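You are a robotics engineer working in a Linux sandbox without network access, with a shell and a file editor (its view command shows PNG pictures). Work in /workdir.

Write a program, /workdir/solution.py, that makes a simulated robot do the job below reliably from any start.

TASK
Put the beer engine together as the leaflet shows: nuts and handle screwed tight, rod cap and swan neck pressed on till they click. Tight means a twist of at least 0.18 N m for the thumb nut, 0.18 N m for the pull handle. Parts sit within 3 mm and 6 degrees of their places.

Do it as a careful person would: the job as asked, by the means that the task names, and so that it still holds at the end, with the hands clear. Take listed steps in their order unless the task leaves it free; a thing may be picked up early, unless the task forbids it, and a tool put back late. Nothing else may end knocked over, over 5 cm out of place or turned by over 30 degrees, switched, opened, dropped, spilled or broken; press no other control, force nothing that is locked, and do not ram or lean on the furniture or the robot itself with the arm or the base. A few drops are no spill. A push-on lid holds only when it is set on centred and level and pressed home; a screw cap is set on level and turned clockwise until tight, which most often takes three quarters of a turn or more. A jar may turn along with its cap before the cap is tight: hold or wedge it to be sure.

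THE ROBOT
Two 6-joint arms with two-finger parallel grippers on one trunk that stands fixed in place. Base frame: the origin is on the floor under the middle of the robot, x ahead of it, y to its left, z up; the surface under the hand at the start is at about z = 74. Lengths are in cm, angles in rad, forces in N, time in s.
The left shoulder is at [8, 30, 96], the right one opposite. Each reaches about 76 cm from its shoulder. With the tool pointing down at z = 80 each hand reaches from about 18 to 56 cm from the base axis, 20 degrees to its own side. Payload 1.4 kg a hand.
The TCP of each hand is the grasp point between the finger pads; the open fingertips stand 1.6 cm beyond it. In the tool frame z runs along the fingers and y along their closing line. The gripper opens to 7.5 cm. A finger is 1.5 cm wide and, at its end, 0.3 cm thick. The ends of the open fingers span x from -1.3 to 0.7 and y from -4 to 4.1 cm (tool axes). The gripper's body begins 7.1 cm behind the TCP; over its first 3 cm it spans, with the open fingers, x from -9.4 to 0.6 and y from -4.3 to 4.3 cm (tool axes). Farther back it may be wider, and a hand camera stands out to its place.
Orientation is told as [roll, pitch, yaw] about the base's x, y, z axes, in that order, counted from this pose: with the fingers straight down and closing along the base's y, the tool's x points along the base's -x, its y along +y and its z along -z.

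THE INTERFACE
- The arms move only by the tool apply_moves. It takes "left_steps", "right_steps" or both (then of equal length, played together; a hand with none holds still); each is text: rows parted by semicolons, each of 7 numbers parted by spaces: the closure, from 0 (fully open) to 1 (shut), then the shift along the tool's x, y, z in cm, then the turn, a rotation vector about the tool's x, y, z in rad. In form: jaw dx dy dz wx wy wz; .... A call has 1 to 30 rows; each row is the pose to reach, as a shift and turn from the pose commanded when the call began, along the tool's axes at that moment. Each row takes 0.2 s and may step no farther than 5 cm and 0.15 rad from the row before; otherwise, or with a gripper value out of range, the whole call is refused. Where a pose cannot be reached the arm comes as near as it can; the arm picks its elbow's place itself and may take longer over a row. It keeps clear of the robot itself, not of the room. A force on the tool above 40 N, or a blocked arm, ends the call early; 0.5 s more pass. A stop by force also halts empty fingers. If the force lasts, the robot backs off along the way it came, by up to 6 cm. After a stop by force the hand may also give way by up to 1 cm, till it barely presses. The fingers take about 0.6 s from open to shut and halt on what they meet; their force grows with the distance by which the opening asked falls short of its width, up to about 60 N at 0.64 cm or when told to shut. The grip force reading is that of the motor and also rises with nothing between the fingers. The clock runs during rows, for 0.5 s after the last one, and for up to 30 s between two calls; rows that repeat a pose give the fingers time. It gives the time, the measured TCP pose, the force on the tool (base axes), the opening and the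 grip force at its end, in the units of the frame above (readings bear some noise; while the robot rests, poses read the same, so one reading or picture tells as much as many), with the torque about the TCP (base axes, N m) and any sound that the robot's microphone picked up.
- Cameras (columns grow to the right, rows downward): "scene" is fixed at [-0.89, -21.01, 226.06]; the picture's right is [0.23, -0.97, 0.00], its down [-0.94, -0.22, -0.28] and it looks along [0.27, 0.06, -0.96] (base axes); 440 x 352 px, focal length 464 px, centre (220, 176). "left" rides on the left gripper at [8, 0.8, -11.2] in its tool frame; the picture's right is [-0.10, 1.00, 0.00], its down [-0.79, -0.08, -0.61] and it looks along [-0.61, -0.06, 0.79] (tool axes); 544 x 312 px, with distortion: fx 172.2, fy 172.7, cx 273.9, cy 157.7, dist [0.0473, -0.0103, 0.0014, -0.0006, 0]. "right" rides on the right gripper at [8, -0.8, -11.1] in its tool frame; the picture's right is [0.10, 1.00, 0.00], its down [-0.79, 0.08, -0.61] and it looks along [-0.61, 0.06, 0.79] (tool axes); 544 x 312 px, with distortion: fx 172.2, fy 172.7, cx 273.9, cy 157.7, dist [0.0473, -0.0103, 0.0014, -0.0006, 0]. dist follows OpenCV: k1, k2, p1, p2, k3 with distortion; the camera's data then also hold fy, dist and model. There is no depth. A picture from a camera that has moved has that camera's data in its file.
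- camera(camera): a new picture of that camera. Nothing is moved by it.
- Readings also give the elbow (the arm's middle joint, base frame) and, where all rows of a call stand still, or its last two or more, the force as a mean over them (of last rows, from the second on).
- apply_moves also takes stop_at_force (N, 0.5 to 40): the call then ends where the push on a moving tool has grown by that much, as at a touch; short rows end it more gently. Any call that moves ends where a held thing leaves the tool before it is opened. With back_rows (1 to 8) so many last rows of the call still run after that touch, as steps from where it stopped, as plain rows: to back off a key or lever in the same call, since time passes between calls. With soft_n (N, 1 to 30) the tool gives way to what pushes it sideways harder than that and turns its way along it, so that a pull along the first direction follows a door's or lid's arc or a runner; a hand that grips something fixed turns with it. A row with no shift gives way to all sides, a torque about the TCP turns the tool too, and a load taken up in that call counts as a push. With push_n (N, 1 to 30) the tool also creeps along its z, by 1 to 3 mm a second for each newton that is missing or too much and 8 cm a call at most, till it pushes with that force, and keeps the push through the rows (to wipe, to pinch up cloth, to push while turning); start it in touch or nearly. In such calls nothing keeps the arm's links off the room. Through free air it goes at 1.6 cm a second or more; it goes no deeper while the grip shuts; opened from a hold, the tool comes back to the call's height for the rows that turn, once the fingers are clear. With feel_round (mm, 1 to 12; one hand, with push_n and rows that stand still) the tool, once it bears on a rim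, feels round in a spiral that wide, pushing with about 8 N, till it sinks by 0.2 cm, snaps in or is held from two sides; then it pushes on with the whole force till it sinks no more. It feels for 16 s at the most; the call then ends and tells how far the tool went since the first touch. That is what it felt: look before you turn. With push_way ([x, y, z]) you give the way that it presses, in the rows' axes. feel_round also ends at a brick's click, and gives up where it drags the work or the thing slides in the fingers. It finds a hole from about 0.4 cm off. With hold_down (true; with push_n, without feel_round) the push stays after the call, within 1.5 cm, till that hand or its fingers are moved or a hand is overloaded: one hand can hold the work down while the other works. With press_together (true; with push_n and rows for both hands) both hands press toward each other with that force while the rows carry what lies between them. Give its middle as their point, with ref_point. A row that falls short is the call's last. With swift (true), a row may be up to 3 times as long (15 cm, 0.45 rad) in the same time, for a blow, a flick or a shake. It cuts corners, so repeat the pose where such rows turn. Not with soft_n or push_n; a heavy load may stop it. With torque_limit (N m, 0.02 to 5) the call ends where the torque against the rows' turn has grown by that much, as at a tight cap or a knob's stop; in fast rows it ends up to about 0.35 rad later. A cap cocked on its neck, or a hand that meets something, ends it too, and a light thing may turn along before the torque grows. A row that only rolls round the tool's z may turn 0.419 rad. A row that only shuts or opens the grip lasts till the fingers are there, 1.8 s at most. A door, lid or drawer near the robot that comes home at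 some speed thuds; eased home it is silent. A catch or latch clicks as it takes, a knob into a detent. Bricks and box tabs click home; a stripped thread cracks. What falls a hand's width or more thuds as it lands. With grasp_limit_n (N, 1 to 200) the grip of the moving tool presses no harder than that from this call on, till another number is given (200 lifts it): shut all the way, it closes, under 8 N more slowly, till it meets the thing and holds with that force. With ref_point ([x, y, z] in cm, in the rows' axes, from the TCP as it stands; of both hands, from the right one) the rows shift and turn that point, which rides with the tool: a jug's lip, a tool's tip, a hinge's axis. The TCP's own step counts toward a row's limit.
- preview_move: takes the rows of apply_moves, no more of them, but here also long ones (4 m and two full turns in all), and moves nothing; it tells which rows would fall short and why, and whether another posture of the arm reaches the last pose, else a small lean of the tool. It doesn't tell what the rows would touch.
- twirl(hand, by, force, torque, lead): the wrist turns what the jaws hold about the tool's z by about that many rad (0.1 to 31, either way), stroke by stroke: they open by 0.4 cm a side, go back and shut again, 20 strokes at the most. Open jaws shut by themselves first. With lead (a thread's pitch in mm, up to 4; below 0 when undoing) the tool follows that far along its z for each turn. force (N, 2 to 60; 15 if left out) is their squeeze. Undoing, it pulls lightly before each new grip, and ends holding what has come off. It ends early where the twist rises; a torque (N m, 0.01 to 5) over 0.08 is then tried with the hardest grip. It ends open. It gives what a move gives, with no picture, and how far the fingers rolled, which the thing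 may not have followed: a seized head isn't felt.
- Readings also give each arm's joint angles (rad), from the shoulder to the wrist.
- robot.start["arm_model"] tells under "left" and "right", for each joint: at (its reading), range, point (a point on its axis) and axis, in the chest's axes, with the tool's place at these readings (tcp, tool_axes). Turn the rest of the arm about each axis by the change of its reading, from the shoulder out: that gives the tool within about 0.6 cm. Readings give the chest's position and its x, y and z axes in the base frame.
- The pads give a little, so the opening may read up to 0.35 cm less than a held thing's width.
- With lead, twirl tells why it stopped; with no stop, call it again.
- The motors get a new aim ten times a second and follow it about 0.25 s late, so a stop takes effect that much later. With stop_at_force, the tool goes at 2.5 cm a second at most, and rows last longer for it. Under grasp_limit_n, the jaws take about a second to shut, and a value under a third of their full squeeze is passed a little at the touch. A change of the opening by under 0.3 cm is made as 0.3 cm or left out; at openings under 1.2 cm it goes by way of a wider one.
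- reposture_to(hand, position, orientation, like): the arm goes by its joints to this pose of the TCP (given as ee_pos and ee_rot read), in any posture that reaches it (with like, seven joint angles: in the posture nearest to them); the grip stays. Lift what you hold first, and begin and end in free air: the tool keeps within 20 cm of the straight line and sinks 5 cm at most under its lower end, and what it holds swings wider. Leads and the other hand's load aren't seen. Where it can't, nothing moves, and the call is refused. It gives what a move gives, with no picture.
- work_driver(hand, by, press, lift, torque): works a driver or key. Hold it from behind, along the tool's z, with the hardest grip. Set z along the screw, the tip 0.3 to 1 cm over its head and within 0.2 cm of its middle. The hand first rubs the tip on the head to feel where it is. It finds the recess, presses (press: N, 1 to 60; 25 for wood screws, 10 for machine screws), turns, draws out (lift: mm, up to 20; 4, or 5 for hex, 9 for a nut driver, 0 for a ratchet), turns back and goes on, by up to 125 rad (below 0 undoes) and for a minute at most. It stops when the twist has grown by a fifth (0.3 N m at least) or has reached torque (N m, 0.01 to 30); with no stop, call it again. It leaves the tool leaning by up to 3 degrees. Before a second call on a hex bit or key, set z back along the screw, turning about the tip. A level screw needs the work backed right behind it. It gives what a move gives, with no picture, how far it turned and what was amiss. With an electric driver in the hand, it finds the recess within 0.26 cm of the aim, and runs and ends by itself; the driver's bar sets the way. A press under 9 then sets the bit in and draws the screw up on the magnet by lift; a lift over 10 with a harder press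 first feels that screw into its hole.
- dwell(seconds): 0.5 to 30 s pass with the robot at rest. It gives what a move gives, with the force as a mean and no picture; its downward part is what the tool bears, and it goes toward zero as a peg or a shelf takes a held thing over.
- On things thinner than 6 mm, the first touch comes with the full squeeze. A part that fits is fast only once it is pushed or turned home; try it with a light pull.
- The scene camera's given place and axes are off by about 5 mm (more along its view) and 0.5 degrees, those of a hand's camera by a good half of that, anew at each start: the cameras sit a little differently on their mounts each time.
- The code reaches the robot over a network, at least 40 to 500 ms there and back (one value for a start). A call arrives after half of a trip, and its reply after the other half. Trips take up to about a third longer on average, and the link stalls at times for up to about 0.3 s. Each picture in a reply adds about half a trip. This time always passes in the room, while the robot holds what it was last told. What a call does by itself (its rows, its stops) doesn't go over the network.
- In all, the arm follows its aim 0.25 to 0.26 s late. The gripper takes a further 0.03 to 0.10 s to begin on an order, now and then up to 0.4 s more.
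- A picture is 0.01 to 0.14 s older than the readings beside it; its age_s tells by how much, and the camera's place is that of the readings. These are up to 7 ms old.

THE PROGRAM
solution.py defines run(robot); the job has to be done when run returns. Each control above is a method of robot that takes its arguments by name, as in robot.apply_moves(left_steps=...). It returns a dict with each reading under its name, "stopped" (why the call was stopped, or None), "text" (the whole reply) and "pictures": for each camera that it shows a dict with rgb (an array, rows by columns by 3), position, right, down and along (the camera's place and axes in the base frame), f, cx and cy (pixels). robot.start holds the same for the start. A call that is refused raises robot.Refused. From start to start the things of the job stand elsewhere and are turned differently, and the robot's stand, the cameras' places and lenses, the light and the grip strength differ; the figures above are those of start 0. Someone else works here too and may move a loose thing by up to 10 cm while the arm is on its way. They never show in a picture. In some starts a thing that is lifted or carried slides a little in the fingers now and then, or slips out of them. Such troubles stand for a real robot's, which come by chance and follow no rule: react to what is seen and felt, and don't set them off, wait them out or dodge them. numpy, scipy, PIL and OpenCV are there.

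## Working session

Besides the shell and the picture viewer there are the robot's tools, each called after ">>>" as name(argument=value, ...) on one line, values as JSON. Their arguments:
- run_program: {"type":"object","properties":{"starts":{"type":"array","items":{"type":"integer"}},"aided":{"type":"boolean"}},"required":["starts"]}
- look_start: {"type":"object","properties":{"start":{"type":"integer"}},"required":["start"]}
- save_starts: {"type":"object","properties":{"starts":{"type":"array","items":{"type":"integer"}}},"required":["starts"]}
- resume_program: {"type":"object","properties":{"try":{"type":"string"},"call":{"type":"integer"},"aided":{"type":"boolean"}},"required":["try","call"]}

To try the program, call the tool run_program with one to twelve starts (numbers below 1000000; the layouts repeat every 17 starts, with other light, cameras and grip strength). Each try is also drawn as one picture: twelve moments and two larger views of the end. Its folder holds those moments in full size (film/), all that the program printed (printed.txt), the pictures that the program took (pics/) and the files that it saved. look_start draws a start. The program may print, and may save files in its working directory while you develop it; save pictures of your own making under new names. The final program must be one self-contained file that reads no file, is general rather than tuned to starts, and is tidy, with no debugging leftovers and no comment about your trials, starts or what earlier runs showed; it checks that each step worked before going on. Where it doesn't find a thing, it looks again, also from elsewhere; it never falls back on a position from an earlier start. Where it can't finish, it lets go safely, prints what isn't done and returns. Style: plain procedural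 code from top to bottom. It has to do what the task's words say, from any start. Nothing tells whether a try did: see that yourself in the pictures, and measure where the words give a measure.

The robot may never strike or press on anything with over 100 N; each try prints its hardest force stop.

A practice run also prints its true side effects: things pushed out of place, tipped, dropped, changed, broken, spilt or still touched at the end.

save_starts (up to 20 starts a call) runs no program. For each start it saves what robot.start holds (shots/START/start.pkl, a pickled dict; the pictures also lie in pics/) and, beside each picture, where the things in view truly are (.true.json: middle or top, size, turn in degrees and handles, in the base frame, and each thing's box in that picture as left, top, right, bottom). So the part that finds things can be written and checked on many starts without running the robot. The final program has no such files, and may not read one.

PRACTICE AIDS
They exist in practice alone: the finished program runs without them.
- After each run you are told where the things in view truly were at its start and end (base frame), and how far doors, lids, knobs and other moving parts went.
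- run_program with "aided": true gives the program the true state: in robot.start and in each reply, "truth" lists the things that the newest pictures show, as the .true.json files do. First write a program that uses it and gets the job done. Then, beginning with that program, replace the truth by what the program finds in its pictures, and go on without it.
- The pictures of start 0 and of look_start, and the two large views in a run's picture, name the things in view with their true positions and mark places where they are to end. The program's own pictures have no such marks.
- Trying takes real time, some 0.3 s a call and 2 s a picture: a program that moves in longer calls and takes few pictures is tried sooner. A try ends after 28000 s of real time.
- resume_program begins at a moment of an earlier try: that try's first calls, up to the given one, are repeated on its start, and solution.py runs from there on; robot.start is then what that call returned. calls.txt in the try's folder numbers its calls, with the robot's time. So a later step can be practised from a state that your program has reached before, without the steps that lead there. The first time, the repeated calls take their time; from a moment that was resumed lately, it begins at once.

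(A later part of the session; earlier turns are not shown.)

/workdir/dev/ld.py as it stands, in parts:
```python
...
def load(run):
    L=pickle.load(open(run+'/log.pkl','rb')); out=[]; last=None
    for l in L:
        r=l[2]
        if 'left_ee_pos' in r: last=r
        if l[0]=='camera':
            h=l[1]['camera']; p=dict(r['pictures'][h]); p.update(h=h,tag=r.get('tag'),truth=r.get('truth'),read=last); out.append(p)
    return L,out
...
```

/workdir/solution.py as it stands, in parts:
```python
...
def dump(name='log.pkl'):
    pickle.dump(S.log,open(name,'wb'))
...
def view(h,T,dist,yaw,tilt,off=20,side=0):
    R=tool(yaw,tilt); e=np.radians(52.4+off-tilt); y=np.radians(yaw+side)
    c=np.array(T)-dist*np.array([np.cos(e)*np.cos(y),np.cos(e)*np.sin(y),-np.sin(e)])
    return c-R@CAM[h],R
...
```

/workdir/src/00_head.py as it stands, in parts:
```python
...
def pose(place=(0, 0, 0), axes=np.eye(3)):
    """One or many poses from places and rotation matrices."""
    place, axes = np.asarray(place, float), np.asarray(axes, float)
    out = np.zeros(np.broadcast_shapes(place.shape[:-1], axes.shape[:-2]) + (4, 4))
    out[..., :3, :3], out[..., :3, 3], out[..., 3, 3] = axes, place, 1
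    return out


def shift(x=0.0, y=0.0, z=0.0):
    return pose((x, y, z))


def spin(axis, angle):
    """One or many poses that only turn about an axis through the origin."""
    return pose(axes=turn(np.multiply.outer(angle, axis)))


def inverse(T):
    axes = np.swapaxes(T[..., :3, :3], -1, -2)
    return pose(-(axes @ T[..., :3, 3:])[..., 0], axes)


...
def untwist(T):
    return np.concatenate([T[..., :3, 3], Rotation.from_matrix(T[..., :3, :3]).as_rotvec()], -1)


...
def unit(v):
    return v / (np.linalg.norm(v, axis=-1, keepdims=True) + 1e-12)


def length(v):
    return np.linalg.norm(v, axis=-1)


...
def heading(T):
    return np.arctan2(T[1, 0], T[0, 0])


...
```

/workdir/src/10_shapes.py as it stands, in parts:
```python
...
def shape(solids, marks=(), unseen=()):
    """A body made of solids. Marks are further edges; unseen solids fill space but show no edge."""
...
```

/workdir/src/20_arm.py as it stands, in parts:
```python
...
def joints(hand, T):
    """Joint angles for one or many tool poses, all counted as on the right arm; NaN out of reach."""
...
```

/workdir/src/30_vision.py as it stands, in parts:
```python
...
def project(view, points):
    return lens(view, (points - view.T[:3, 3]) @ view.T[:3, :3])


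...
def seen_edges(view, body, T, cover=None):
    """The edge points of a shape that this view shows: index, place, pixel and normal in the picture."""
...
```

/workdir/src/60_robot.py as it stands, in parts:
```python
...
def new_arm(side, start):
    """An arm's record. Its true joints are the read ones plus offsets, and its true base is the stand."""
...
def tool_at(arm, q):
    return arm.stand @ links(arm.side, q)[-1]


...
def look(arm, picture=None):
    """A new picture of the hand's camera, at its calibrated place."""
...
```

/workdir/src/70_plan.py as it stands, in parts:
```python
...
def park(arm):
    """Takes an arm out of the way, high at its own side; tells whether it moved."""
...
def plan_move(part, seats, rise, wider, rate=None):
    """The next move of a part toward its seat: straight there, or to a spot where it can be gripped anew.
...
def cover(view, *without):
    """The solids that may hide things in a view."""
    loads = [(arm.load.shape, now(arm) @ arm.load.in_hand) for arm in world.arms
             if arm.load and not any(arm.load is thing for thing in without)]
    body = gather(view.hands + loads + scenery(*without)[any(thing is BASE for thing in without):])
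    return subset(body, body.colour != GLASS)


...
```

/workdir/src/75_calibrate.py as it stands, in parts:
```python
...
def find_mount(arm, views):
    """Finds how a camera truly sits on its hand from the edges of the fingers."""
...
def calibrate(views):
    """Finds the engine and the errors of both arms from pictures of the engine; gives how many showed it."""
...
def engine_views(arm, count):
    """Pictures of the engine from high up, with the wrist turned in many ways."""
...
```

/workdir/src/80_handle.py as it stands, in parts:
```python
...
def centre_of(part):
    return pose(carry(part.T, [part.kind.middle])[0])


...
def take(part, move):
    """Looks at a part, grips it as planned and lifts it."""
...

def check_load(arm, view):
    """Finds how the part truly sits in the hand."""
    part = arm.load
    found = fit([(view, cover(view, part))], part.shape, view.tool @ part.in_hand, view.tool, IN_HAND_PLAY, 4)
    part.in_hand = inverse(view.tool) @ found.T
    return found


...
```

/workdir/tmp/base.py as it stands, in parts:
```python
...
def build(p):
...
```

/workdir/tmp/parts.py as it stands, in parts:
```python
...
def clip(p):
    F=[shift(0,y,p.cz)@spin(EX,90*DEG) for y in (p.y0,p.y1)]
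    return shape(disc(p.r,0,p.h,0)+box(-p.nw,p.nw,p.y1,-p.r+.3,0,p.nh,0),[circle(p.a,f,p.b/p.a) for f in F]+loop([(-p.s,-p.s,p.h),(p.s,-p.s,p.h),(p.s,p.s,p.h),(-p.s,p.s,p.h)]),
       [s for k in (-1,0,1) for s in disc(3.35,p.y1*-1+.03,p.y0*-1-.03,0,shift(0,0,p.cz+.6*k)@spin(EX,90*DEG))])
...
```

```bash
cd /workdir && cat dev/off.py tmp/feas.py dev/ld.py dev/v.py; cat tmp/f1.txt tmp/f2.txt; python3 -c "
import json
d=json.load(open('shots/0/pics/000_scene.true.json'))
print(json.dumps(d)[:3500])"
```

```text
# offline world from truth (dev only)
import glob,pickle,json,time,sys
for f in sorted(glob.glob('src/[0-8]*.py')): exec(compile(open(f).read(),f,'exec'))
np.set_printoptions(precision=2,suppress=True,linewidth=170)
BOSS=[(57.4,-13),(52.5,16),(51.6,17.2),(63,8),(58.5,3),(62,-3),(57.5,8),(56.5,-2),(60,7),(62.5,-2),(57.5,3),(57,-13),(56,1),(57,7),(62.5,9),(62.5,-12),(62.5,-13)]
def true_T(t):
    n=t['name']; c=np.array(t['centre'],float); R=spin(EZ,t['yaw']*DEG)
    if n=='peg board': return pose((c[0],c[1],74))@R
    if n=='parts block': return pose((c[0],c[1],74))@R
    k=KINDS[n]
    if n=='pivot pin': R=R@SIDEWAYS
    elif t['tilt']>20: R=R@spin(EY,-t['tilt']*DEG)
    return pose(c)@R@pose(-k.middle)
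def things_of(truth):
    out=[]
    for t in truth:
        k=KINDS.get(t['name']); out.append(SimpleNamespace(name=t['name'],kind=k,shape=k.shape if k else (PEG_BOARD if t['name']=='peg board' else PARTS_BLOCK),T=true_T(t),placed=False))
    return out
def load_world(s):
    st=pickle.load(open(f'shots/{s}/start.pkl','rb')); T={}
    for c in('left','right','scene'):
        d=json.load(open(f'shots/{s}/pics/000_{c}.true.json')); d=d if isinstance(d,list) else d['things']
        for t in d: T[(t['name'],tuple(t['centre']))]=t
    world.arms=[new_arm(h,st) for h in('left','right')]; world.things=things_of(T.values())
    world.engine=pose((*BOSS[s],74))@spin(EZ,-90*DEG); return st
exec(open('dev/off.py').read())
lean=lambda T,y,z,angs:[(T@shift(0,y,z)@spin(EX,a*DEG)@shift(0,-y,-z),1-a/25) for a in angs]
STEPS=[('sealing ring',[(shift(z=3.75),1)],2,.6),('inlet poppet',[(shift(z=2.37),1)],2.2,.6),('pump cylinder',[(shift(z=2.57),1)],2.5,.8),('piston',[(shift(z=3.8),1)],7.3,.8),('cylinder head',[(shift(z=10.07),1)],6.8,.8),
('thumb nut',[(shift(0,STUD,11.45),1)],2.2,.7),('thumb nut',[(shift(0,-STUD,11.45),1)],2.2,.7),('gland bush',[(shift(z=10.47),1)],6.3,.7),('rocker arm',[(shift(POST,0,13.4),1)],3.5,.7),('rod cap',[(shift(z=14.3),1)],2.5,.7),('pivot pin',[(shift(0,2.39,14.74)@shift(POST)@SIDEWAYS,1)],5.4,.7),
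('drip catcher',lean(shift(TRAY,0,2.07),-2.8,0,(0,5,10,15,20)),2,.7),('swan neck',[(shift(OUTLET,0,10.77),1)],2.8,.8),('pump clip',lean(shift(POST,0,15.75),-2.8,0,(0,5,10)),3.8,.7),('pull handle',[(shift(POST,0,16.9),1)],2.7,.7)]
for s in map(int,sys.argv[1:]):
    load_world(s); out=[]; t0=time.time()
    for t in world.things: t.sunk={'swan neck':1.8,'pull handle':1.4}.get(t.name,0); t.luck={}
    for name,seats,rise,wider in STEPS:
        part=[t for t in world.things if t.name==name and not t.placed][0]; seats=[(world.engine@T,w) for T,w in seats]; txt=''
        for k in range(4):
            try: m=plan_move(part,seats,rise*seats[0][0][:3,2],wider)
            except Trouble: txt+='--'; break
            T=inverse(world.engine)@m.place@m.G; txt+=f"{m.score:.2f}{m.arm.side[0]}"+(f"{np.degrees(np.arccos(np.clip(-T[2,2],-1,1))):.0f}/{np.degrees(np.arctan2(-T[0,2],T[1,2])):.0f}" if m.final else '>')
            if m.final:
                if name in('drip catcher','pump clip'): txt+=f"[w{m.width} L{np.degrees(np.arccos(min(1,m.place[2,2]))):.0f}]"
                break
            part.T=m.place
        out.append(name.split()[-1][:4]+' '+txt)
        part.T=seats[0][0] if name!='sealing ring' else world.engine@shift(z=2.07); part.placed=True
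    print(s,' '.join(out),round(time.time()-t0),flush=True)
import pickle,cv2,numpy as np
np.set_printoptions(precision=2,suppress=True,linewidth=170)
def load(run):
    L=pickle.load(open(run+'/log.pkl','rb')); out=[]; last=None
    for l in L:
        r=l[2]
        if 'left_ee_pos' in r: last=r
        if l[0]=='camera':
            h=l[1]['camera']; p=dict(r['pictures'][h]); p.update(h=h,tag=r.get('tag'),truth=r.get('truth'),read=last); out.append(p)
    return L,out
def axes(p): return np.stack([p['right'],p['down'],p['along']],1)
def projp(p,P,pos=None,R=None):
    d=(np.array(P,float)-(p['position'] if pos is None else pos))@(axes(p) if R is None else R); z=d[...,2]; x=d[...,0]/z; y=d[...,1]/z
    k=p.get('dist',np.zeros(5)); r=x*x+y*y; g=1+k[0]*r+k[1]*r*r
    return np.stack([p['cx']+p['f']*(x*g+2*k[2]*x*y+k[3]*(r+2*x*x)),p['cy']+p.get('fy',p['f'])*(y*g+k[2]*(r+2*y*y)+2*k[3]*x*y)],-1)
def aimed(p,c,half,n=300,gamma=.75):
    "virtual upright camera aimed at c, showing +-half cm"
    d=np.array(c,float)-p['position']; D=np.linalg.norm(d); d/=D
    r=np.cross(d,[0,0,1]); r/=np.linalg.norm(r); dn=np.cross(d,r)
    g=np.linspace(-half,half,n); P=np.array(c)+g[None,:,None]*r+g[:,None,None]*dn
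    uv=projp(p,P).astype('f4'); im=cv2.remap(p['rgb'][:,:,::-1],uv[...,0],uv[...,1],cv2.INTER_LANCZOS4)
    return (255*(im/255.)**gamma).astype('u1')
def mosaic(ims,cols,out='tmp/a.png'):
    h=max(i.shape[0] for i in ims);w=max(i.shape[1] for i in ims)
    ims=[cv2.copyMakeBorder(i,0,h-i.shape[0],0,w-i.shape[1],0) for i in ims]
    while len(ims)%cols: ims.append(np.zeros_like(ims[0]))
    cv2.imwrite(out,np.vstack([np.hstack(ims[i:i+cols]) for i in range(0,len(ims),cols)]))
def label(im,s):
    im=np.ascontiguousarray(im); cv2.putText(im,str(s),(3,13),0,0.45,(0,255,0),1); return im
#!/usr/bin/env python3
# usage: v.py out scale cols files...  (rotates hand pictures by 180 unless NOROT)
import sys,cv2,numpy as np,os
out,sc,cols=sys.argv[1],float(sys.argv[2]),int(sys.argv[3])
ims=[]
crop=os.environ.get('CROP')
for f in sys.argv[4:]:
    im=cv2.imread(f)
    if crop:
        a,b,c,d=map(int,crop.split(',')); im=im[b:d,a:c]
    if ('left' in f or 'right' in f) and not os.environ.get('NOROT'): im=im[::-1,::-1]
    g=float(os.environ.get('GAMMA',1)); im=(255*(im/255.)**g).astype('u1')
    im=cv2.resize(im,None,fx=sc,fy=sc,interpolation=cv2.INTER_CUBIC)
    cv2.putText(im,os.path.basename(f)[:-4],(3,14),0,0.5,(0,255,0),1)
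    ims.append(im)
h=max(i.shape[0] for i in ims);w=max(i.shape[1] for i in ims)
ims=[cv2.copyMakeBorder(i,0,h-i.shape[0],0,w-i.shape[1],0) for i in ims]
while len(ims)%cols: ims.append(np.zeros_like(ims[0]))
cv2.imwrite(out,np.vstack([np.hstack(ims[i:i+cols]) for i in range(0,len(ims),cols)]))
0 ring 0.51r50/-30 popp 0.79l55/-65 cyli 1.09l65/-25 pist 1.09r50/-15 head 0.90r35/-0 nut 0.87r45/10 nut 0.87r45/-15 bush 0.58l55/-20 arm 1.07r25/-0 cap 0.87r25/20 pin 0.97r51/34 catc 0.93l55/-90[w5.6 L0] neck 1.10r65/30 clip 0.64r41/78[w0.36 L10] hand 1.10r55/-15 13
2 ring 0.49l50/-100 popp 0.79l40/-70 cyli 1.10l40/-25 pist 1.08l30/-40 head 0.99l30/-0 nut 0.85l45/-10 nut 0.86l45/-55 bush 0.66l20/-15 arm 0.55r>1.06l25/-0 cap 0.91l20/-15 pin 0.40l30/0 catc 1.06l40/-90[w5.6 L0] neck 1.09l45/15 clip 0.55r>1.06r60/90[w0.36 L0] hand 1.10l65/-50 19
3 ring 0.50l60/-45 popp 0.79l55/-65 cyli 1.08l50/-25 pist 1.09l50/-15 head 0.51r>0.97l50/-0 nut 0.84l50/-5 nut 0.87l45/-40 bush 0.60l45/-20 arm 0.53r>1.00r55/-0 cap 0.87l50/-20 pin 0.96r67/46 catc 0.53l41/-78[w5.6 L10] neck 1.10l55/-15 clip 0.35r55/-0[w6.88 L0] hand 1.09r70/25 17
5 ring 0.33r60/-20 popp 0.77l55/-65 cyli 1.09l60/-25 pist 1.08l60/-30 head 0.81r40/-0 nut 0.82r50/5 nut 0.87r45/30 bush 0.60r45/25 arm 0.57r>1.07r40/-0 cap 0.87r50/25 pin 0.40r48/48 catc 0.63l46/-80[w5.6 L10] neck 1.10l60/-15 clip 0.65r61/84[w0.36 L10] hand 1.10r65/10 14
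7 ring 0.42l55/-100 popp 0.79l55/-65 cyli 1.09r60/5 pist 1.10r50/-0 head 1.03l50/-0 nut 0.86r50/5 nut 0.84r45/-5 bush 0.61l35/-30 arm 1.08r40/-0 cap 0.89l50/-30 pin 0.40r30/0 catc 1.05l10/-90[w5.6 L0] neck 1.10l60/-30 clip 1.04r55/90[w0.36 L0] hand 1.10r55/15 15
10 ring 0.51l60/-50 popp 0.79l55/-65 cyli 1.10l45/-25 pist 1.09l45/-35 head 0.50r>0.98l50/-0 nut 0.84l50/-5 nut 0.87l45/-65 bush 0.06r>0.59r65/5 arm 0.47r>1.01l50/-0 cap 0.86r50/35 pin 0.96r64/44 catc 1.06l20/-90[w5.6 L0] neck 1.09l55/-15 clip 1.05r50/90[w0.36 L0] hand 1.09r60/25 26
11 ring 0.51r50/-30 popp -- cyli 1.07l65/-25 pist 1.10r35/-0 head 0.97r40/-0 nut 0.87r45/10 nut 0.85r45/-15 bush 0.61r40/-10 arm 1.05r25/-0 cap 0.90r25/20 pin 0.97r51/34 catc 1.04l50/-90[w5.6 L0] neck 1.10r70/45 clip 0.33r>0.63r22/64[w0.36 L10] hand 1.10r55/-15 36
14 ring 0.50l60/-45 popp 0.79l55/-65 cyli 1.09l50/-25 pist 1.10l50/-15 head 0.51r>0.98l50/-0 nut 0.83l45/-10 nut 0.86l45/-45 bush 0.60l45/-20 arm 0.54r>1.01l50/-0 cap 0.87l50/-20 pin 0.97r67/46 catc 0.62l36/-76[w5.6 L10] neck 1.10l65/-0 clip 0.15r>0.35r55/-0[w6.88 L0] hand 1.09r70/30 19
15 ring 0.50r60/-20 popp 0.35l60/-60 cyli 1.06l70/-25 pist 1.10r50/5 head 1.00r50/-0 nut 0.84r50/5 nut 0.87r45/-10 bush 0.29l>0.61r35/20 arm 0.57r>1.07r40/-0 cap 0.88r50/15 pin 0.97r54/37 catc 0.43l52/-78[w5.6 L15] neck 1.10r70/30 clip 0.36r55/-0[w6.88 L0] hand 1.10r65/-10 19
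16 ring 0.50r50/-30 popp 0.31l60/-60 cyli 1.10r55/-10 pist 1.10r50/-5 head 0.49r>0.95r50/-0 nut 0.85r50/5 nut 0.85r45/-15 bush 0.61r35/15 arm 0.56r>1.05r40/-0 cap 0.88r50/10 pin 0.97r51/34 catc 0.56l56/-83[w5.6 L10] neck 1.10r65/30 clip 0.19r>0.36r55/-0[w6.88 L0] hand 1.10r65/-15 15
1 ring 0.23l60/-45 popp 0.79l40/-70 cyli 1.07l25/-20 pist 1.10l30/-45 head 1.03l50/-0 nut 0.85l45/-10 nut 0.84l45/-55 bush 0.63l20/-90 arm 0.46l20/-90 cap 0.92l20/-15 pin 0.40r52/51 catc 1.07l20/-90[w5.6 L0] neck 1.10l50/-0 clip 0.55r>1.06r60/90[w0.36 L0] hand 1.09r65/40 17
4 ring 0.50l60/-50 popp 0.80l55/-65 cyli 1.09l45/-25 pist 1.09r70/40 head 0.38l50/-0 nut 0.84l45/-10 nut 0.87l45/-60 bush 0.61l35/-25 arm 0.81r35/-0 cap 0.89l50/-35 pin 0.96r64/44 catc 1.04l50/-90[w5.6 L0] neck 1.10l55/-0 clip 0.36r55/-0[w6.88 L0] hand 1.09r60/25 15
6 ring 0.50l55/-50 popp 0.79l55/-65 cyli 1.09l40/-30 pist 1.08l40/-25 head 0.52r>0.99l50/-0 nut 0.86l45/-10 nut 0.87l45/-60 bush 0.61l45/-50 arm 1.05r40/-0 cap 0.87l45/-40 pin 0.40r52/51 catc 1.05l30/-90[w5.6 L0] neck 1.10l50/-0 clip 0.52r30/81[w0.36 L5] hand 1.10r65/30 15
8 ring 0.04r>0.25l30/-40 popp 0.79l55/-65 cyli 1.10l45/-25 pist 1.09l45/-25 head 0.94r50/-0 nut 0.84l50/-5 nut 0.85r50/35 bush 0.61l35/-25 arm 0.56r>1.04r45/-0 cap 0.87l50/-35 pin 0.39r52/51 catc 0.85l35/-83[w5.6 L5] neck 1.10l55/-0 clip 0.97l70/-90[w0.36 L0] hand 1.10r70/20 16
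9 ring 0.49r60/-20 popp 0.78l55/-65 cyli 1.09l60/-25 pist 1.09r60/10 head 0.22r>0.97r50/-0 nut 0.63r55/5 nut 0.86r45/30 bush 0.60r45/25 arm 0.56r>1.05r40/-0 cap 0.87r50/25 pin 0.97r61/42 catc 0.60l51/-82[w5.6 L10] neck 1.10l60/-30 clip 0.63r65/85[w0.36 L10] hand 1.09r65/20 16
12 ring 0.48l55/-100 popp 0.77l55/-65 cyli 1.10l45/-25 pist 1.10r60/5 head 1.01r50/-0 nut 0.85l45/-10 nut 0.87r45/5 bush 0.60l35/-30 arm 1.07r35/-0 cap 0.87l50/-50 pin 0.40r30/0 catc 1.06l10/-90[w5.6 L0] neck 1.09l50/-0 clip 1.07r55/90[w0.36 L0] hand 1.09r55/25 15
13 ring 0.49l50/-100 popp 0.80l55/-65 cyli 1.08l40/-30 pist 1.10l40/-30 head 1.03l50/-0 nut 0.85l45/-10 nut 0.84r45/40 bush 0.62l35/-25 arm 0.85r45/-0 cap 0.88l45/-45 pin 0.40r52/51 catc 1.06l10/-90[w5.6 L0] neck 1.10l50/-0 clip 0.65r30/81[w0.36 L5] hand 1.09r65/15 14
{"time_s": 0.0, "things": [{"name": "inlet poppet", "centre": [52.8, 7.1, 75.3], "size": [2.8, 2.8, 2.7], "yaw": 36.0, "tilt": 0, "foot_top_z": [74.0, 76.7], "box": [173, 131, 181, 138]}, {"name": "sealing ring", "centre": [60.5, -37.6, 77.0], "size": [5.8, 5.8, 0.5], "yaw": -125.0, "tilt": 0, "foot_top_z": [76.8, 77.3], "box": [301, 131, 315, 146]}, {"name": "pump cylinder", "centre": [66.9, 21.0, 77.7], "size": [5.4, 5.4, 7.5], "yaw": -22.0, "tilt": 0, "foot_top_z": [74.0, 81.5], "box": [139, 76, 158, 99]}, {"name": "piston", "centre": [32.1, 18.8, 80.0], "size": [4.5, 4.5, 12.0], "yaw": -102.0, "tilt": 0, "foot_top_z": [74.0, 86.0], "box": [121, 173, 136, 191]}, {"name": "cylinder head", "centre": [29.5, -37.7, 75.3], "size": [8.6, 11.0, 2.6], "yaw": -100.0, "tilt": 0, "foot_top_z": [74.0, 76.6], "box": [279, 217, 310, 237]}, {"name": "gland bush", "centre": [55.7, 41.4, 75.1], "size": [2.4, 2.4, 2.2], "yaw": 25.0, "tilt": 0, "foot_top_z": [74.0, 76.2], "box": [81, 103, 89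, 110]}, {"name": "rocker arm", "centre": [29.8, -51.0, 76.6], "size": [11.9, 2.4, 5.2], "yaw": -107.0, "tilt": 0, "foot_top_z": [74.0, 79.1], "box": [314, 225, 351, 249]}, {"name": "pivot pin", "centre": [55.0, -43.5, 76.8], "size": [1.8, 1.6, 6.2], "yaw": -125.0, "tilt": 90, "foot_top_z": [76.0, 77.6]}, {"name": "drip catcher", "centre": [31.3, -2.8, 75.0], "size": [10.0, 5.6, 2.0], "yaw": 122.0, "tilt": 0, "foot_top_z": [74.0, 76.0], "box": [173, 187, 207, 212]}, {"name": "pump clip", "centre": [38.4, -53.3, 78.2], "size": [7.0, 4.7, 8.4], "yaw": 77.0, "tilt": 0, "foot_top_z": [74.0, 82.4], "box": [337, 199, 359, 220]}, {"name": "thumb nut", "centre": [40.7, 1.4, 74.8], "size": [2.6, 2.6, 1.6], "yaw": -141.0, "tilt": 0, "foot_top_z": [74.0, 75.6], "box": [181, 167, 189, 175]}, {"name": "thumb nut", "centre": [45.9, -5.9, 74.8], "size": [2.6, 2.6, 1.6], "yaw": 58.0, "tilt": 0, "foot_top_z": [74.0, 75.6], "box": [205, 157, 213, 165]}, {"name": "rod cap", "centre": [25.0, -20.3, 74.9], "size": [1.9, 1.9, 1.8], "yaw": -51.0, "tilt": 0, "foot_top_z": [74.0, 75.8], "box": [234, 227, 240, 233]}, {"name": "swan neck", "centre": [52.5, 17.8, 82.6], "size": [8.0, 1.8, 16.6], "yaw": -96.0, "tilt": 3, "foot_top_z": [74.2, 91.1], "box": [130, 109, 159, 133]}, {"name": "pull handle", "centre": [54.2, -50.3, 85.5], "size": [3.7, 3.7, 19.0], "yaw": -125.0, "tilt": 0, "foot_top_z": [76.0, 95.0], "box": [338, 144, 362, 170]}, {"name": "parts block", "centre": [48.8, 21.3, 75.0], "size": [20.0, 15.0, 2.0], "yaw": -96.0, "tilt": 0, "foot_top_z": [74.0, 76.0], "box": [100, 109, 170, 166]}]}
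```

View /workdir/tmp/leaflet.png

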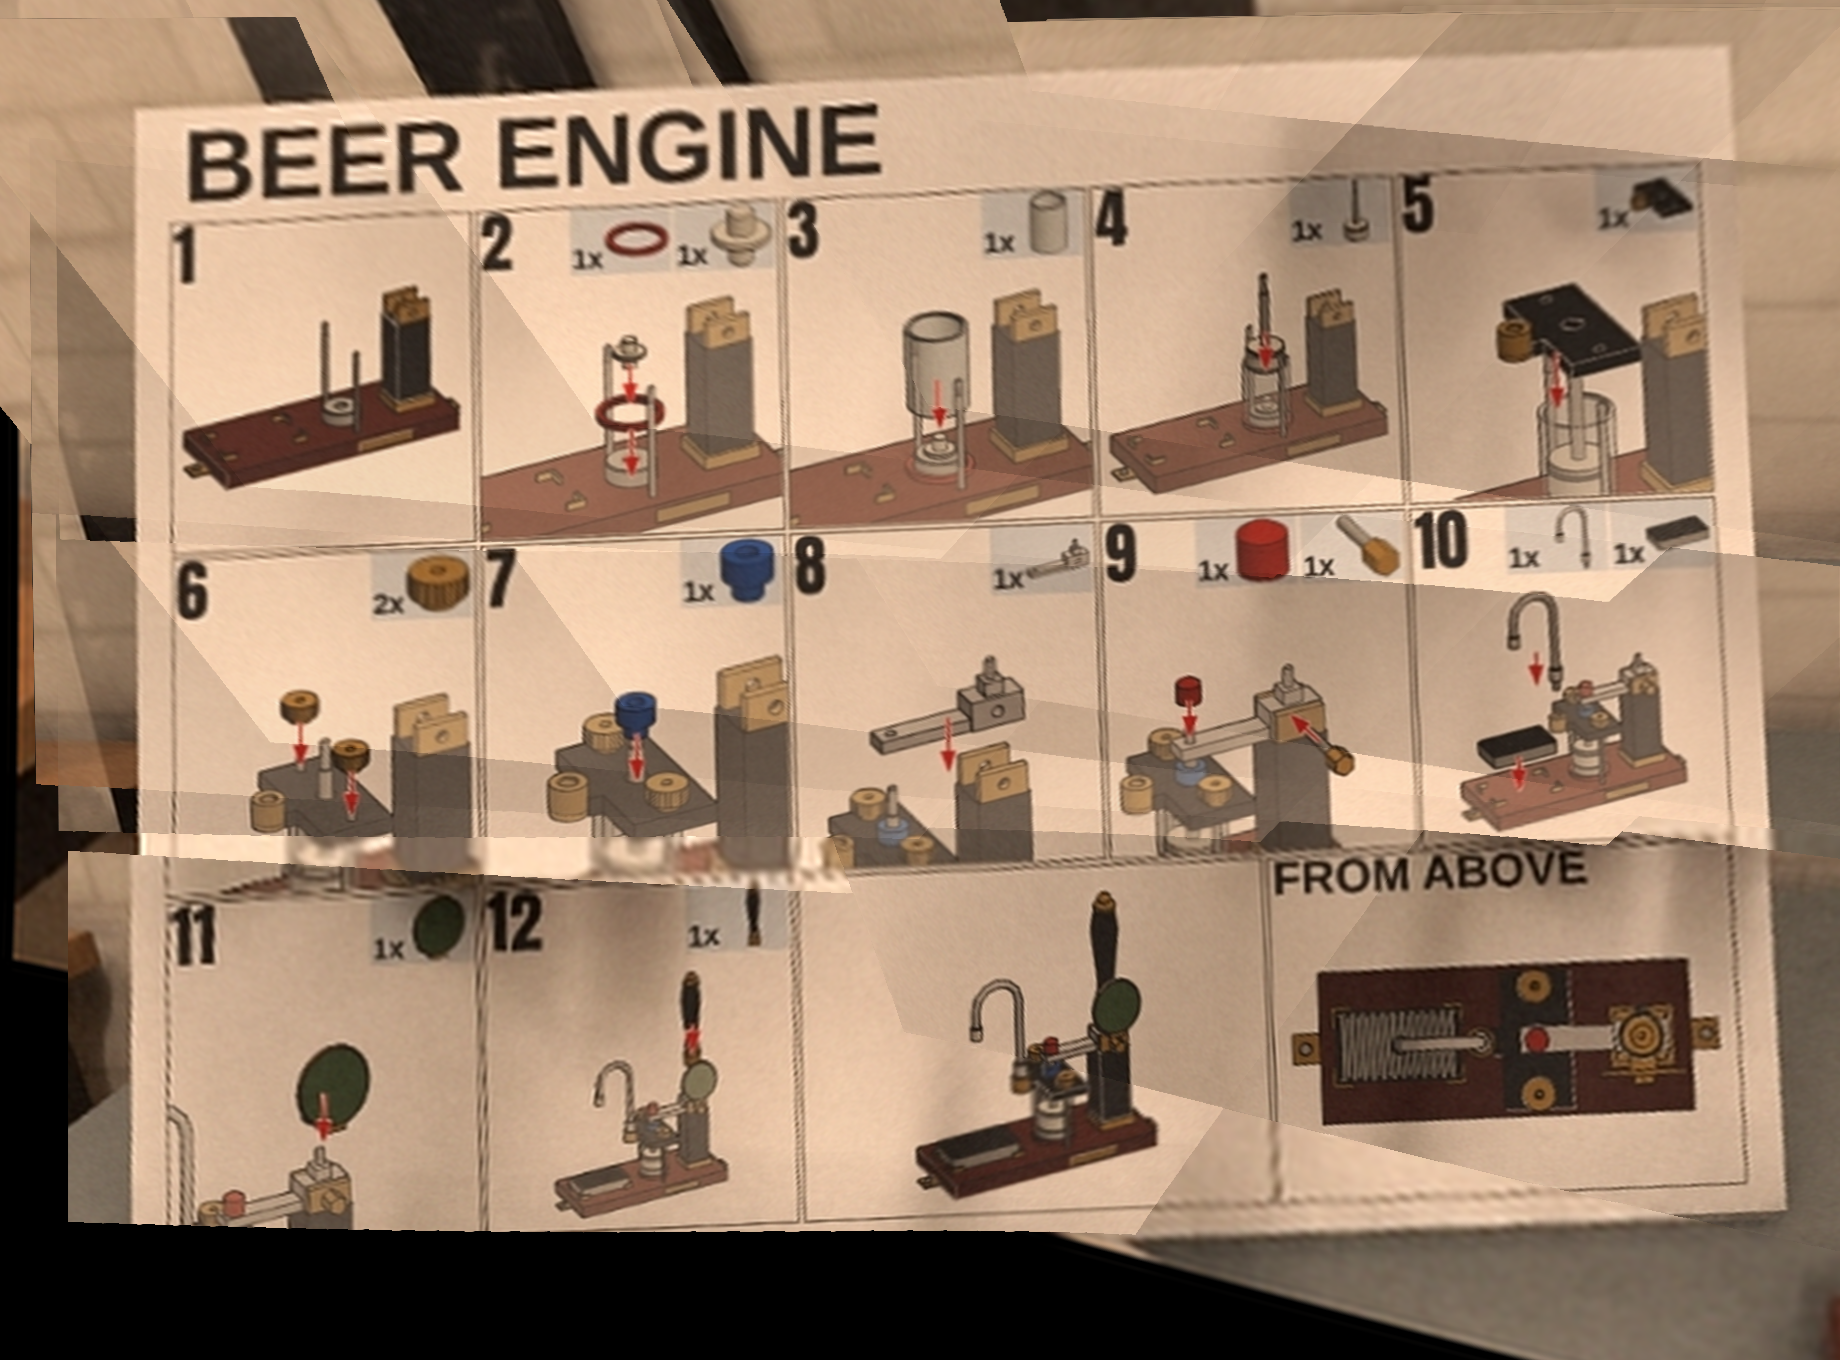

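```bash
cd /workdir && ls runs runs/*/ | head -60; head -20 runs/*7*/calls.txt | head -40; cat dev/e1.py | head -30
```

```text
runs:
002_start1
003_start7
004_start7
005_start2
006_start2
007_start2
008_start2

runs/002_start1/:
pics

runs/003_start7/:
calls.txt
film
film.png
log.pkl
pics
printed.txt
solution.py

runs/004_start7/:
calls.txt
film
film.png
log.pkl
pics
printed.txt
solution.py

runs/005_start2/:
calls.txt
film
film.png
log.pkl
pics
printed.txt
solution.py

runs/006_start2/:
calls.txt
film
film.png
log.pkl
pics
printed.txt
solution.py
views.txt

runs/007_start2/:
calls.txt
film
film.png
log.pkl
pics
printed.txt
solution.py
views.txt

runs/008_start2/:
==> runs/003_start7/calls.txt <==
1 2.0 s apply_moves
2 2.2 s camera
3 4.5 s apply_moves
4 4.7 s camera
5 5.7 s apply_moves
6 5.9 s camera
7 7.7 s apply_moves
8 7.9 s camera

==> runs/004_start7/calls.txt <==
1 2.3 s apply_moves
2 5.2 s apply_moves
3 5.4 s camera
4 7.0 s apply_moves
5 7.2 s camera
6 8.6 s apply_moves
7 8.8 s camera
8 10.2 s apply_moves
9 10.4 s camera
10 11.8 s apply_moves
11 12.0 s camera
12 13.4 s apply_moves
13 13.5 s camera
14 14.9 s apply_moves
15 15.1 s camera
16 16.5 s apply_moves
17 16.7 s camera
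18 18.1 s apply_moves
19 18.3 s camera
20 19.9 s apply_moves

==> runs/007_start2/calls.txt <==
1 2.0 s apply_moves
2 3.6 s apply_moves
3 7.0 s apply_moves
4 10.1 s apply_moves
5 10.3 s camera
6 13.2 s apply_moves
7 13.5 s camera
def run(robot):
    init(robot)
    rng=np.random.default_rng(0)
    move('right',[28,-42,110],tool(0,20))
    for p,R in ((np.array([44,21,95.]),tool(-20,35)),):
        move('left',[32,30,108],tool(0,25)); move('left',p,R)
        for k in range(16):
            d=np.zeros(6)
            if k<12: d[k//2]=(1.5 if k<6 else .08)*(-1)**k
            else: d=rng.normal(0,1,6)*[1,1,1,.05,.05,.05]
            move('left',p+d[:3],rv(d[3:])@R); r=move('left',p,R,hold=1)
            call('camera',camera='left')
        f=open('servo.txt','w')
        for gain in (1,.7):
          for k in range(4):
            t=p+rng.normal(0,.6,3); move('left',t,R,hold=1)
            for it in range(5):
                m,Q=meas('left'); e=t-m; w=logr(R@Q.T); print(gain,k,it,e.round(2),np.degrees(w).round(2),S.last['left_force'],file=f)
                c,C=S.cmd['left']; move('left',c+gain*e,rv(w*gain)@C,hold=1)
            call('camera',camera='left')
        move('left',p,R,hold=1)
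        for ax in range(3):
          for k in range(12):
            c,C=S.cmd['left']; move('left',c+np.eye(3)[ax]*.05*(1 if k<6 else -1),C); print('creep',ax,(S.cmd['left'][0]-p).round(2),(meas('left')[0]-p).round(2),S.last['left_force'],file=f)
        for j in (.3,.6,.8,1,.6):
            r=move('left',p,R,jaw=j,hold=4); call('camera',camera='left'); print(j,r['left_width'],r['left_finger_force'])
    dump()
```

```bash
cd /workdir && cat > dev/hooks.py <<'EOF'


# ================================================================ DEV LAYER
import os, pickle, time, traceback, copy
np.set_printoptions(precision=2, suppress=True, linewidth=200)
DEV = SimpleNamespace(n=0, t=0, log=None, truth={}, t0=time.time(), snaps=0, quiet=False)
BOSS=[(57.4,-13),(52.5,16),(51.6,17.2),(63,8),(58.5,3),(62,-3),(57.5,8),(56.5,-2),(60,7),(62.5,-2),(57.5,3),(57,-13),(56,1),(57,7),(62.5,9),(62.5,-12),(62.5,-13)]

def note(*a):
    if DEV.log is None: DEV.log = open('log.txt', 'a')
    print(f'[{DEV.n} {DEV.t:.0f}s {time.time()-DEV.t0:.0f}r]', *a, file=DEV.log, flush=True)

def six(T):
    v = untwist(T); return f'{v[:3]} {np.degrees(v[3:]).round(1)}'

def eng(T):
    L = inverse(world.engine) @ T
    return f'{L[:3,3]} z{np.degrees(L[:2,2]).round(1)} yaw{np.degrees(heading(L)):.1f}'

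def keep_truth(r):
    tr = r.get('truth') if isinstance(r, dict) else None
    if tr:
        tr = tr['things'] if isinstance(tr, dict) else tr
        DEV.last = tr
        for name in {t['name'] for t in tr}:
            new = [t for t in tr if t['name'] == name]
            old = DEV.truth.get(name, [])
            if name == 'thumb nut' and len(new) == 1 and old:
                old = sorted(old, key=lambda t: -length(np.array(t['centre']) - new[0]['centre']))
                if len(old) == 2 or length(np.array(old[0]['centre']) - new[0]['centre']) > 1: new = new + old[:1]
            DEV.truth[name] = new

def truth_of(part):
    c = centre_of(part)[:3, 3]
    ts = [t for t in getattr(DEV, 'last', []) if t['name'] == part.name]
    if not ts: return ''
    t = min(ts, key=lambda t: length(t['centre'] - c))
    return f"est-true {c - t['centre']} true tilt {t['tilt']} yaw {t['yaw']} (est {np.degrees(heading(part.T)):.0f}) z {t['foot_top_z']}"

_call = call
def call(name, **a):
    r = _call(name, **a)
    DEV.n += 1; DEV.t = r.get('t', DEV.t); keep_truth(r)
    if name != 'camera':
        side = 'left' if 'left_steps' in a or a.get('hand') == 'left' else 'right'; arm = world.arms[side == 'right']
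        opts = {k: v for k, v in a.items() if not k.endswith('_steps')}
        rows = a.get(side + '_steps', '').count(';') + 1
        extra = [l for l in r['text'].split('\n') if l.strip() and not l.startswith(('t:', 'left_', 'right_', 'chest'))]
        if not DEV.quiet or r['stopped']:
            note('  .', side[0], rows, opts or '', 'at', (inverse(world.engine) @ now(arm))[:3, 3] if hasattr(world, 'engine') else '', 'F', arm.force, 'M', arm.torque, 'w', arm.width, r[side + '_finger_force'], r['stopped'] or '', ' '.join(extra)[:260])
    return r

_prepare = prepare
def prepare(picture):
    v = _prepare(picture); v.picture = picture; return v

def crop(view, focus, half, drawn=(), n=360):
    eye = view.T[:3, 3]; d = unit(focus - eye); r = unit(np.cross(d, EZ)); dn = np.cross(d, r); D = length(focus - eye)
    g = np.linspace(-half, half, n); P = focus + g[None, :, None] * r + g[:, None, None] * dn
    uv = project(view, P).astype('f4')
    im = cv2.remap(view.picture['rgb'][:, :, ::-1], uv[..., 0], uv[..., 1], cv2.INTER_LANCZOS4)
    im = np.ascontiguousarray((255 * (im / 255.) ** .7).astype('u1'))
    for k, (body, T, cov) in enumerate(drawn):
        _, pts, _, _ = seen_edges(view, body, T, cov)
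        for p in pts:
            w = (p - eye) * D / ((p - eye) @ d); u, v = (np.array([w @ r, w @ dn]) / half + 1) / 2 * (n - 1)
            if 0 <= u < n - 1 and 0 <= v < n - 1: im[int(v+.5), int(u+.5):int(u+.5)+2] = [(0, 255, 0), (0, 255, 255), (255, 0, 255), (255, 255, 0)][k % 4]
    return im

def snap(tag, views, focus, half, things=()):
    os.makedirs('snaps', exist_ok=True)
    ims = [crop(v, focus, half, [(BASE, world.engine, cover(v, BASE)) if t is BASE else (t.shape, t.T, cover(v, t)) for t in things if t is not None]) for v in views]
    im = np.ascontiguousarray(np.hstack(ims)); cv2.putText(im, f'{DEV.n} {tag}', (3, 13), 0, .45, (0, 255, 0), 1)
    DEV.snaps += 1
    cv2.imwrite(f'snaps/{DEV.n:04d}_{DEV.snaps%10}_{tag.replace(" ", "_")}.jpg', im, [1, 92])

def freeze(obj):
    class P(pickle.Pickler):
        def persistent_id(self, o):
            return ids.get(id(o))
    ids = {id(world.robot): ('robot',), id(BASE): ('BASE',), id(PEG_BOARD): ('PEG_BOARD',), id(PARTS_BLOCK): ('PARTS_BLOCK',)}
    for name, k in KINDS.items(): ids[id(k)] = ('kind', name); ids[id(k.shape)] = ('shape', name)
    def gather_views(o):
        if isinstance(o, (list, tuple)): [gather_views(x) for x in o]
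        elif isinstance(o, dict): [gather_views(x) for x in o.values()]
        elif hasattr(o, 'slant'):
            for f in ('rgb', 'gx', 'gy', 'slant'): ids[id(getattr(o, f))] = ('none',)
    gather_views(obj); gather_views(list(vars(world).values()))
    import io; b = io.BytesIO(); P(b).dump(obj); return b.getvalue()

def thaw(path, robot=None):
    class U(pickle.Unpickler):
        def persistent_load(self, k):
            return {'robot': lambda: robot, 'none': lambda: None, 'kind': lambda: KINDS[k[1]], 'shape': lambda: KINDS[k[1]].shape}.get(k[0], lambda: globals()[k[0]])()
    d = U(open(path, 'rb')).load()
    vars(world).clear(); vars(world).update(d['world']); DEV.n = d['n']; DEV.truth = d.get('truth', {}); DEV.last = d.get('last', [])
    def mend(o):
        if isinstance(o, (list, tuple)): [mend(x) for x in o]
        elif isinstance(o, dict): [mend(x) for x in o.values()]
        elif hasattr(o, 'slant') and o.slant is None:
            v = _prepare(o.picture)
            for f in ('rgb', 'gx', 'gy', 'slant'): setattr(o, f, getattr(v, f))
    mend(d); return d

def keep(tag, **extra):
    os.makedirs('ck', exist_ok=True)
    open(f'ck/{DEV.n:04d}_{tag.replace(" ", "_")}.pkl', 'wb').write(freeze(dict(world=vars(world), n=DEV.n, truth=DEV.truth, last=getattr(DEV, 'last', []), **extra)))

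def true_T(t):
    n=t['name']; c=np.array(t['centre'],float); R=spin(EZ,t['yaw']*DEG)
    if n in ('peg board', 'parts block'): return pose((c[0],c[1],74))@R
    k=KINDS[n]
    if n=='pivot pin': R=R@SIDEWAYS
    elif t['tilt']>20: R=R@spin(EY,-t['tilt']*DEG)
    return pose(c)@R@pose(-k.middle)

def things_of(truth):
    out=[]
    for t in truth:
        k=KINDS.get(t['name'])
        out.append(SimpleNamespace(name=t['name'],kind=k,shape=k.shape if k else (PEG_BOARD if t['name']=='peg board' else PARTS_BLOCK),T=true_T(t),placed=False,luck={},sunk={'swan neck':1.8,'pull handle':1.4}.get(t['name'],0)))
    return out

def wrap_fn(name, after):
    if name not in globals(): return
    f = globals()[name]
    def g(*a, **k):
        r = f(*a, **k); after(r, *a, **k); return r
    globals()[name] = g

def _sight(r, views, part, *a, **k):
    old = part.T; part.T = r.T
    note('sight', part.name, f'score {r.score:.2f}', r.scores, r.counts, 'moved', six(inverse(old) @ r.T), truth_of(part))
    snap('sight ' + part.name, views[-2:], centre_of(part)[:3, 3], max(2.5, .7 * part.kind.span.max()), [part]); part.T = old
    keep('v sight ' + part.name, views=views, part=part, T=r.T, args=a)
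wrap_fn('sight', _sight)

def _load(r, arm, view):
    part = arm.load; part.T = view.tool @ part.in_hand
    note('load', part.name, f'score {r.score:.2f}', r.counts, 'x', r.x, truth_of(part))
    snap('load ' + part.name, [view], centre_of(part)[:3, 3], max(2.5, .7 * part.kind.span.max()), [part])
    keep('v load ' + part.name, views=[view], part=part)
wrap_fn('check_load', _load)

def _measure(r, arm, support=None, *a, **k):
    part = arm.load
    note('measure', part.name, eng(part.T), 'scores', r.scores, r.counts, 'x', r.x.round(1), truth_of(part), ('| sup ' + eng(support.T)) if support else '')
    snap('measure ' + part.name, r.views, part.T[:3, 3], max(4, .55 * part.kind.span[:2].max()), [part, BASE, support])
    keep('v measure ' + part.name, views=r.views, part=part, support=support)
wrap_fn('measure', _measure)

def _plan(m, part, *a, **k):
    T = inverse(world.engine) @ m.place @ m.G
    note('PLAN', part.name, m.arm.side, f'score {m.score:.2f} final {m.final} width {m.width} tilt {np.degrees(np.arccos(np.clip(-T[2,2],-1,1))):.0f} az {np.degrees(np.arctan2(-T[0,2],T[1,2])):.0f} G', m.G[:3, 3])
wrap_fn('plan_move', _plan)
EOF
cat > dev/build.py <<'EOF'
#!/usr/bin/env python3
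# build.py            -> final solution (src only)
# build.py main.py [K=V ...] -> src + dev hooks + that main
import sys,glob
s=''.join(open(f).read() for f in sorted(glob.glob('/workdir/src/*.py')))
if len(sys.argv)>1:
    s+=open('/workdir/dev/hooks.py').read()+'\n'+''.join(f"{a.split('=')[0]} = {a.split('=',1)[1]}\n" for a in sys.argv[2:])+open(sys.argv[1]).read()
compile(s,'solution.py','exec'); open('/workdir/solution.py','w').write(s); print(len(s.split('\n')),'lines')
EOF
cat > dev/lib.py <<'EOF'
# offline: src + hooks
import glob,pickle,json,time,sys
for f in sorted(glob.glob('/workdir/src/*.py')): exec(compile(open(f).read(),f,'exec'))
exec(open('/workdir/dev/hooks.py').read())
note=lambda *a: print(*a)
keep=lambda *a,**k: None
def mosaic(ims,cols,out='/workdir/tmp/a.png'):
    h=max(i.shape[0] for i in ims);w=max(i.shape[1] for i in ims)
    ims=[cv2.copyMakeBorder(i,0,h-i.shape[0],0,w-i.shape[1],0) for i in ims]
    while len(ims)%cols: ims.append(np.zeros_like(ims[0]))
    cv2.imwrite(out,np.vstack([np.hstack(ims[i:i+cols]) for i in range(0,len(ims),cols)]))
EOF
cat > dev/sn.py <<'EOF'
#!/usr/bin/env python3
# sn.py run from to [pattern] [scale] -> tmp/a.png mosaic of snaps
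import sys,glob,cv2,numpy as np,os
run=glob.glob(f'/workdir/runs/{int(sys.argv[1]):03d}_*')[0]; a,b=int(sys.argv[2]),int(sys.argv[3]); pat=sys.argv[4] if len(sys.argv)>4 else ''; sc=float(sys.argv[5]) if len(sys.argv)>5 else 1
fs=[f for f in sorted(glob.glob(run+'/snaps/*.jpg')) if a<=int(os.path.basename(f)[:4])<=b and pat in os.path.basename(f)]
tiles=[]
for f in fs:
    im=cv2.imread(f); tiles+=[im[:,i:i+360] for i in range(0,im.shape[1],360)]
cols=4 if len(tiles)<=16 else 6
while len(tiles)%cols: tiles.append(np.zeros_like(tiles[0]))
im=np.vstack([np.hstack(tiles[i:i+cols]) for i in range(0,len(tiles),cols)])
if cols==6: sc*=.75
cv2.imwrite('/workdir/tmp/a.png',cv2.resize(im,None,fx=sc,fy=sc,interpolation=cv2.INTER_AREA)); print(len(fs),im.shape)
EOF
cat > dev/m_cal.py <<'EOF'
def dev_begin(robot, layout):
    world.robot = robot
    world.arms = [new_arm(side, robot.start) for side in ('left', 'right')]
    world.engine = pose((*BOSS[layout], 74)) @ spin(EZ, -90 * DEG)
    world.things = [SimpleNamespace(name='unknown', shape=shape([], unseen=box(15, 100, -90, 90, 74, 96, BLACK) + box(66, 100, -90, 90, 74, 101, BLACK)), T=np.eye(4))]
    keep_truth(robot.start)
    views = []
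    for arm in world.arms:
        first = look(arm, robot.start['pictures'][arm.side])
        mine = engine_views(arm, 5)
        find_mount(arm, [first] + mine)
        note('mount', arm.side, six(inverse(arm.told) @ arm.mount))
        park(arm)
        views += mine
    for v in views: v.T = v.tool @ v.arm.mount
    keep('v cal', views=views)
    good = calibrate(views)
    note('calibrated', len(good), 'engine', world.engine[:3, 3], np.degrees(heading(world.engine)), [(np.degrees(a.offsets), a.base[:3, 3]) for a in world.arms])
    world.things = []
    for v in views:
        v.tool = tool_at(v.arm, joints(v.arm.side, v.read) + v.arm.offsets); v.T = v.tool @ v.arm.mount
        snap('cal', [v], world.engine[:3, 3] + 6 * EZ, 16, [BASE])
    world.things = things_of([t for ts in DEV.truth.values() for t in ts])
    note([t.name for t in world.things])
    keep('calibrated')

def run(robot):
    try:
        dev_begin(robot, LAYOUT)
        part = [t for t in world.things if t.name == 'sealing ring'][0]
        move = plan_move(part, [(world.engine @ shift(z=3.75), 1)], 2 * EZ, .6)
        take(part, move)
        check_load(move.arm, look(move.arm))
        keep('taken', part=part, move=move)
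    except Exception:
        note(traceback.format_exc()); print(traceback.format_exc()[-600:])
EOF
python3 dev/build.py dev/m_cal.py LAYOUT=7
```

```text
1479 lines
```

>>> run_program(starts=[7], aided=true)

```text
start 7: the program ran to its end; ended at 47 s after 24 calls; force stops 0; side effects: none; picture: runs/009_start7/film.png
truly, at the start (base frame, cm): inlet poppet middle [37.8, 40.2, 75.3], turned -104.0 degrees; sealing ring middle [48.2, -24.5, 77.0], turned -95.0 degrees; pump cylinder middle [35.3, 23.3, 77.7], turned 136.0 degrees; piston middle [45.3, 15.7, 80.0], turned -88.0 degrees; cylinder head middle [32.5, -9.8, 75.3], turned 156.0 degrees; gland bush middle [44.4, 48.8, 75.1], turned 139.0 degrees; rocker arm middle [65.4, -22.9, 76.6], turned -81.0 degrees; pivot pin middle [46.3, -32.3, 76.8], turned -95.0 degrees; drip catcher middle [29.1, 9.4, 75.0], turned -64.0 degrees; pump clip middle [34.9, -53.5, 78.2], turned 164.0 degrees; thumb nut middle [46.4, 3.2, 74.8], turned -93.0 degrees; thumb nut middle [28.3, -24.7, 74.8], turned -75.0 degrees; rod cap middle [42.2, -1.5, 74.9], turned -59.0 degrees; swan neck middle [55.0, 29.9, 82.6], turned -92.0 degrees; pull handle middle [49.0, -38.6, 85.5], turned -95.0 degrees; peg board middle [47.6, -30.9, 75.7], turned -95.0 degrees
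truly, at the end (base frame, cm): inlet poppet middle [37.8, 40.2, 75.3], turned -104.0 degrees; sealing ring middle [48.2, -24.5, 77.0], turned -95.0 degrees; pump cylinder middle [35.3, 23.3, 77.7], turned 136.0 degrees; piston middle [45.3, 15.7, 80.0], turned -88.0 degrees; cylinder head middle [32.5, -9.8, 75.3], turned 156.0 degrees; gland bush middle [44.4, 48.8, 75.1], turned 139.0 degrees; rocker arm middle [65.4, -22.9, 76.6], turned -81.0 degrees; pivot pin middle [46.3, -32.3, 76.8], turned -95.0 degrees; drip catcher middle [29.1, 9.4, 75.0], turned -64.0 degrees; pump clip middle [34.9, -53.5, 78.2], turned 164.0 degrees; thumb nut middle [46.4, 3.2, 74.8], turned -93.0 degrees; thumb nut middle [28.3, -24.7, 74.8], turned -75.0 degrees; rod cap middle [42.2, -1.5, 74.9], turned -59.0 degrees; swan neck middle [55.0, 29.9, 82.6], turned -92.0 degrees; pull handle middle [49.0, -38.6, 85.5], turned -95.0 degrees; peg board middle [47.6, -30.9, 75.7], turned -95.0 degrees
Traceback (most recent call last):
  File "solution.py", line 1474, in run
    take(part, move)
    ~~~~^^^^^^^^^^^^
  File "solution.py", line 1216, in take
    travel(arm, pose(move.approach) @ part.T @ relative)
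    ~~~~~~^^^^^^^^^^^^^^^^^^^^^^^^^^^^^^^^^^^^^^^^^^^^^^
  File "solution.py", line 927, in travel
    raise Trouble(f"no clear way for the {arm.side} arm")
<run_path>.Trouble: no clear way for the left arm
```

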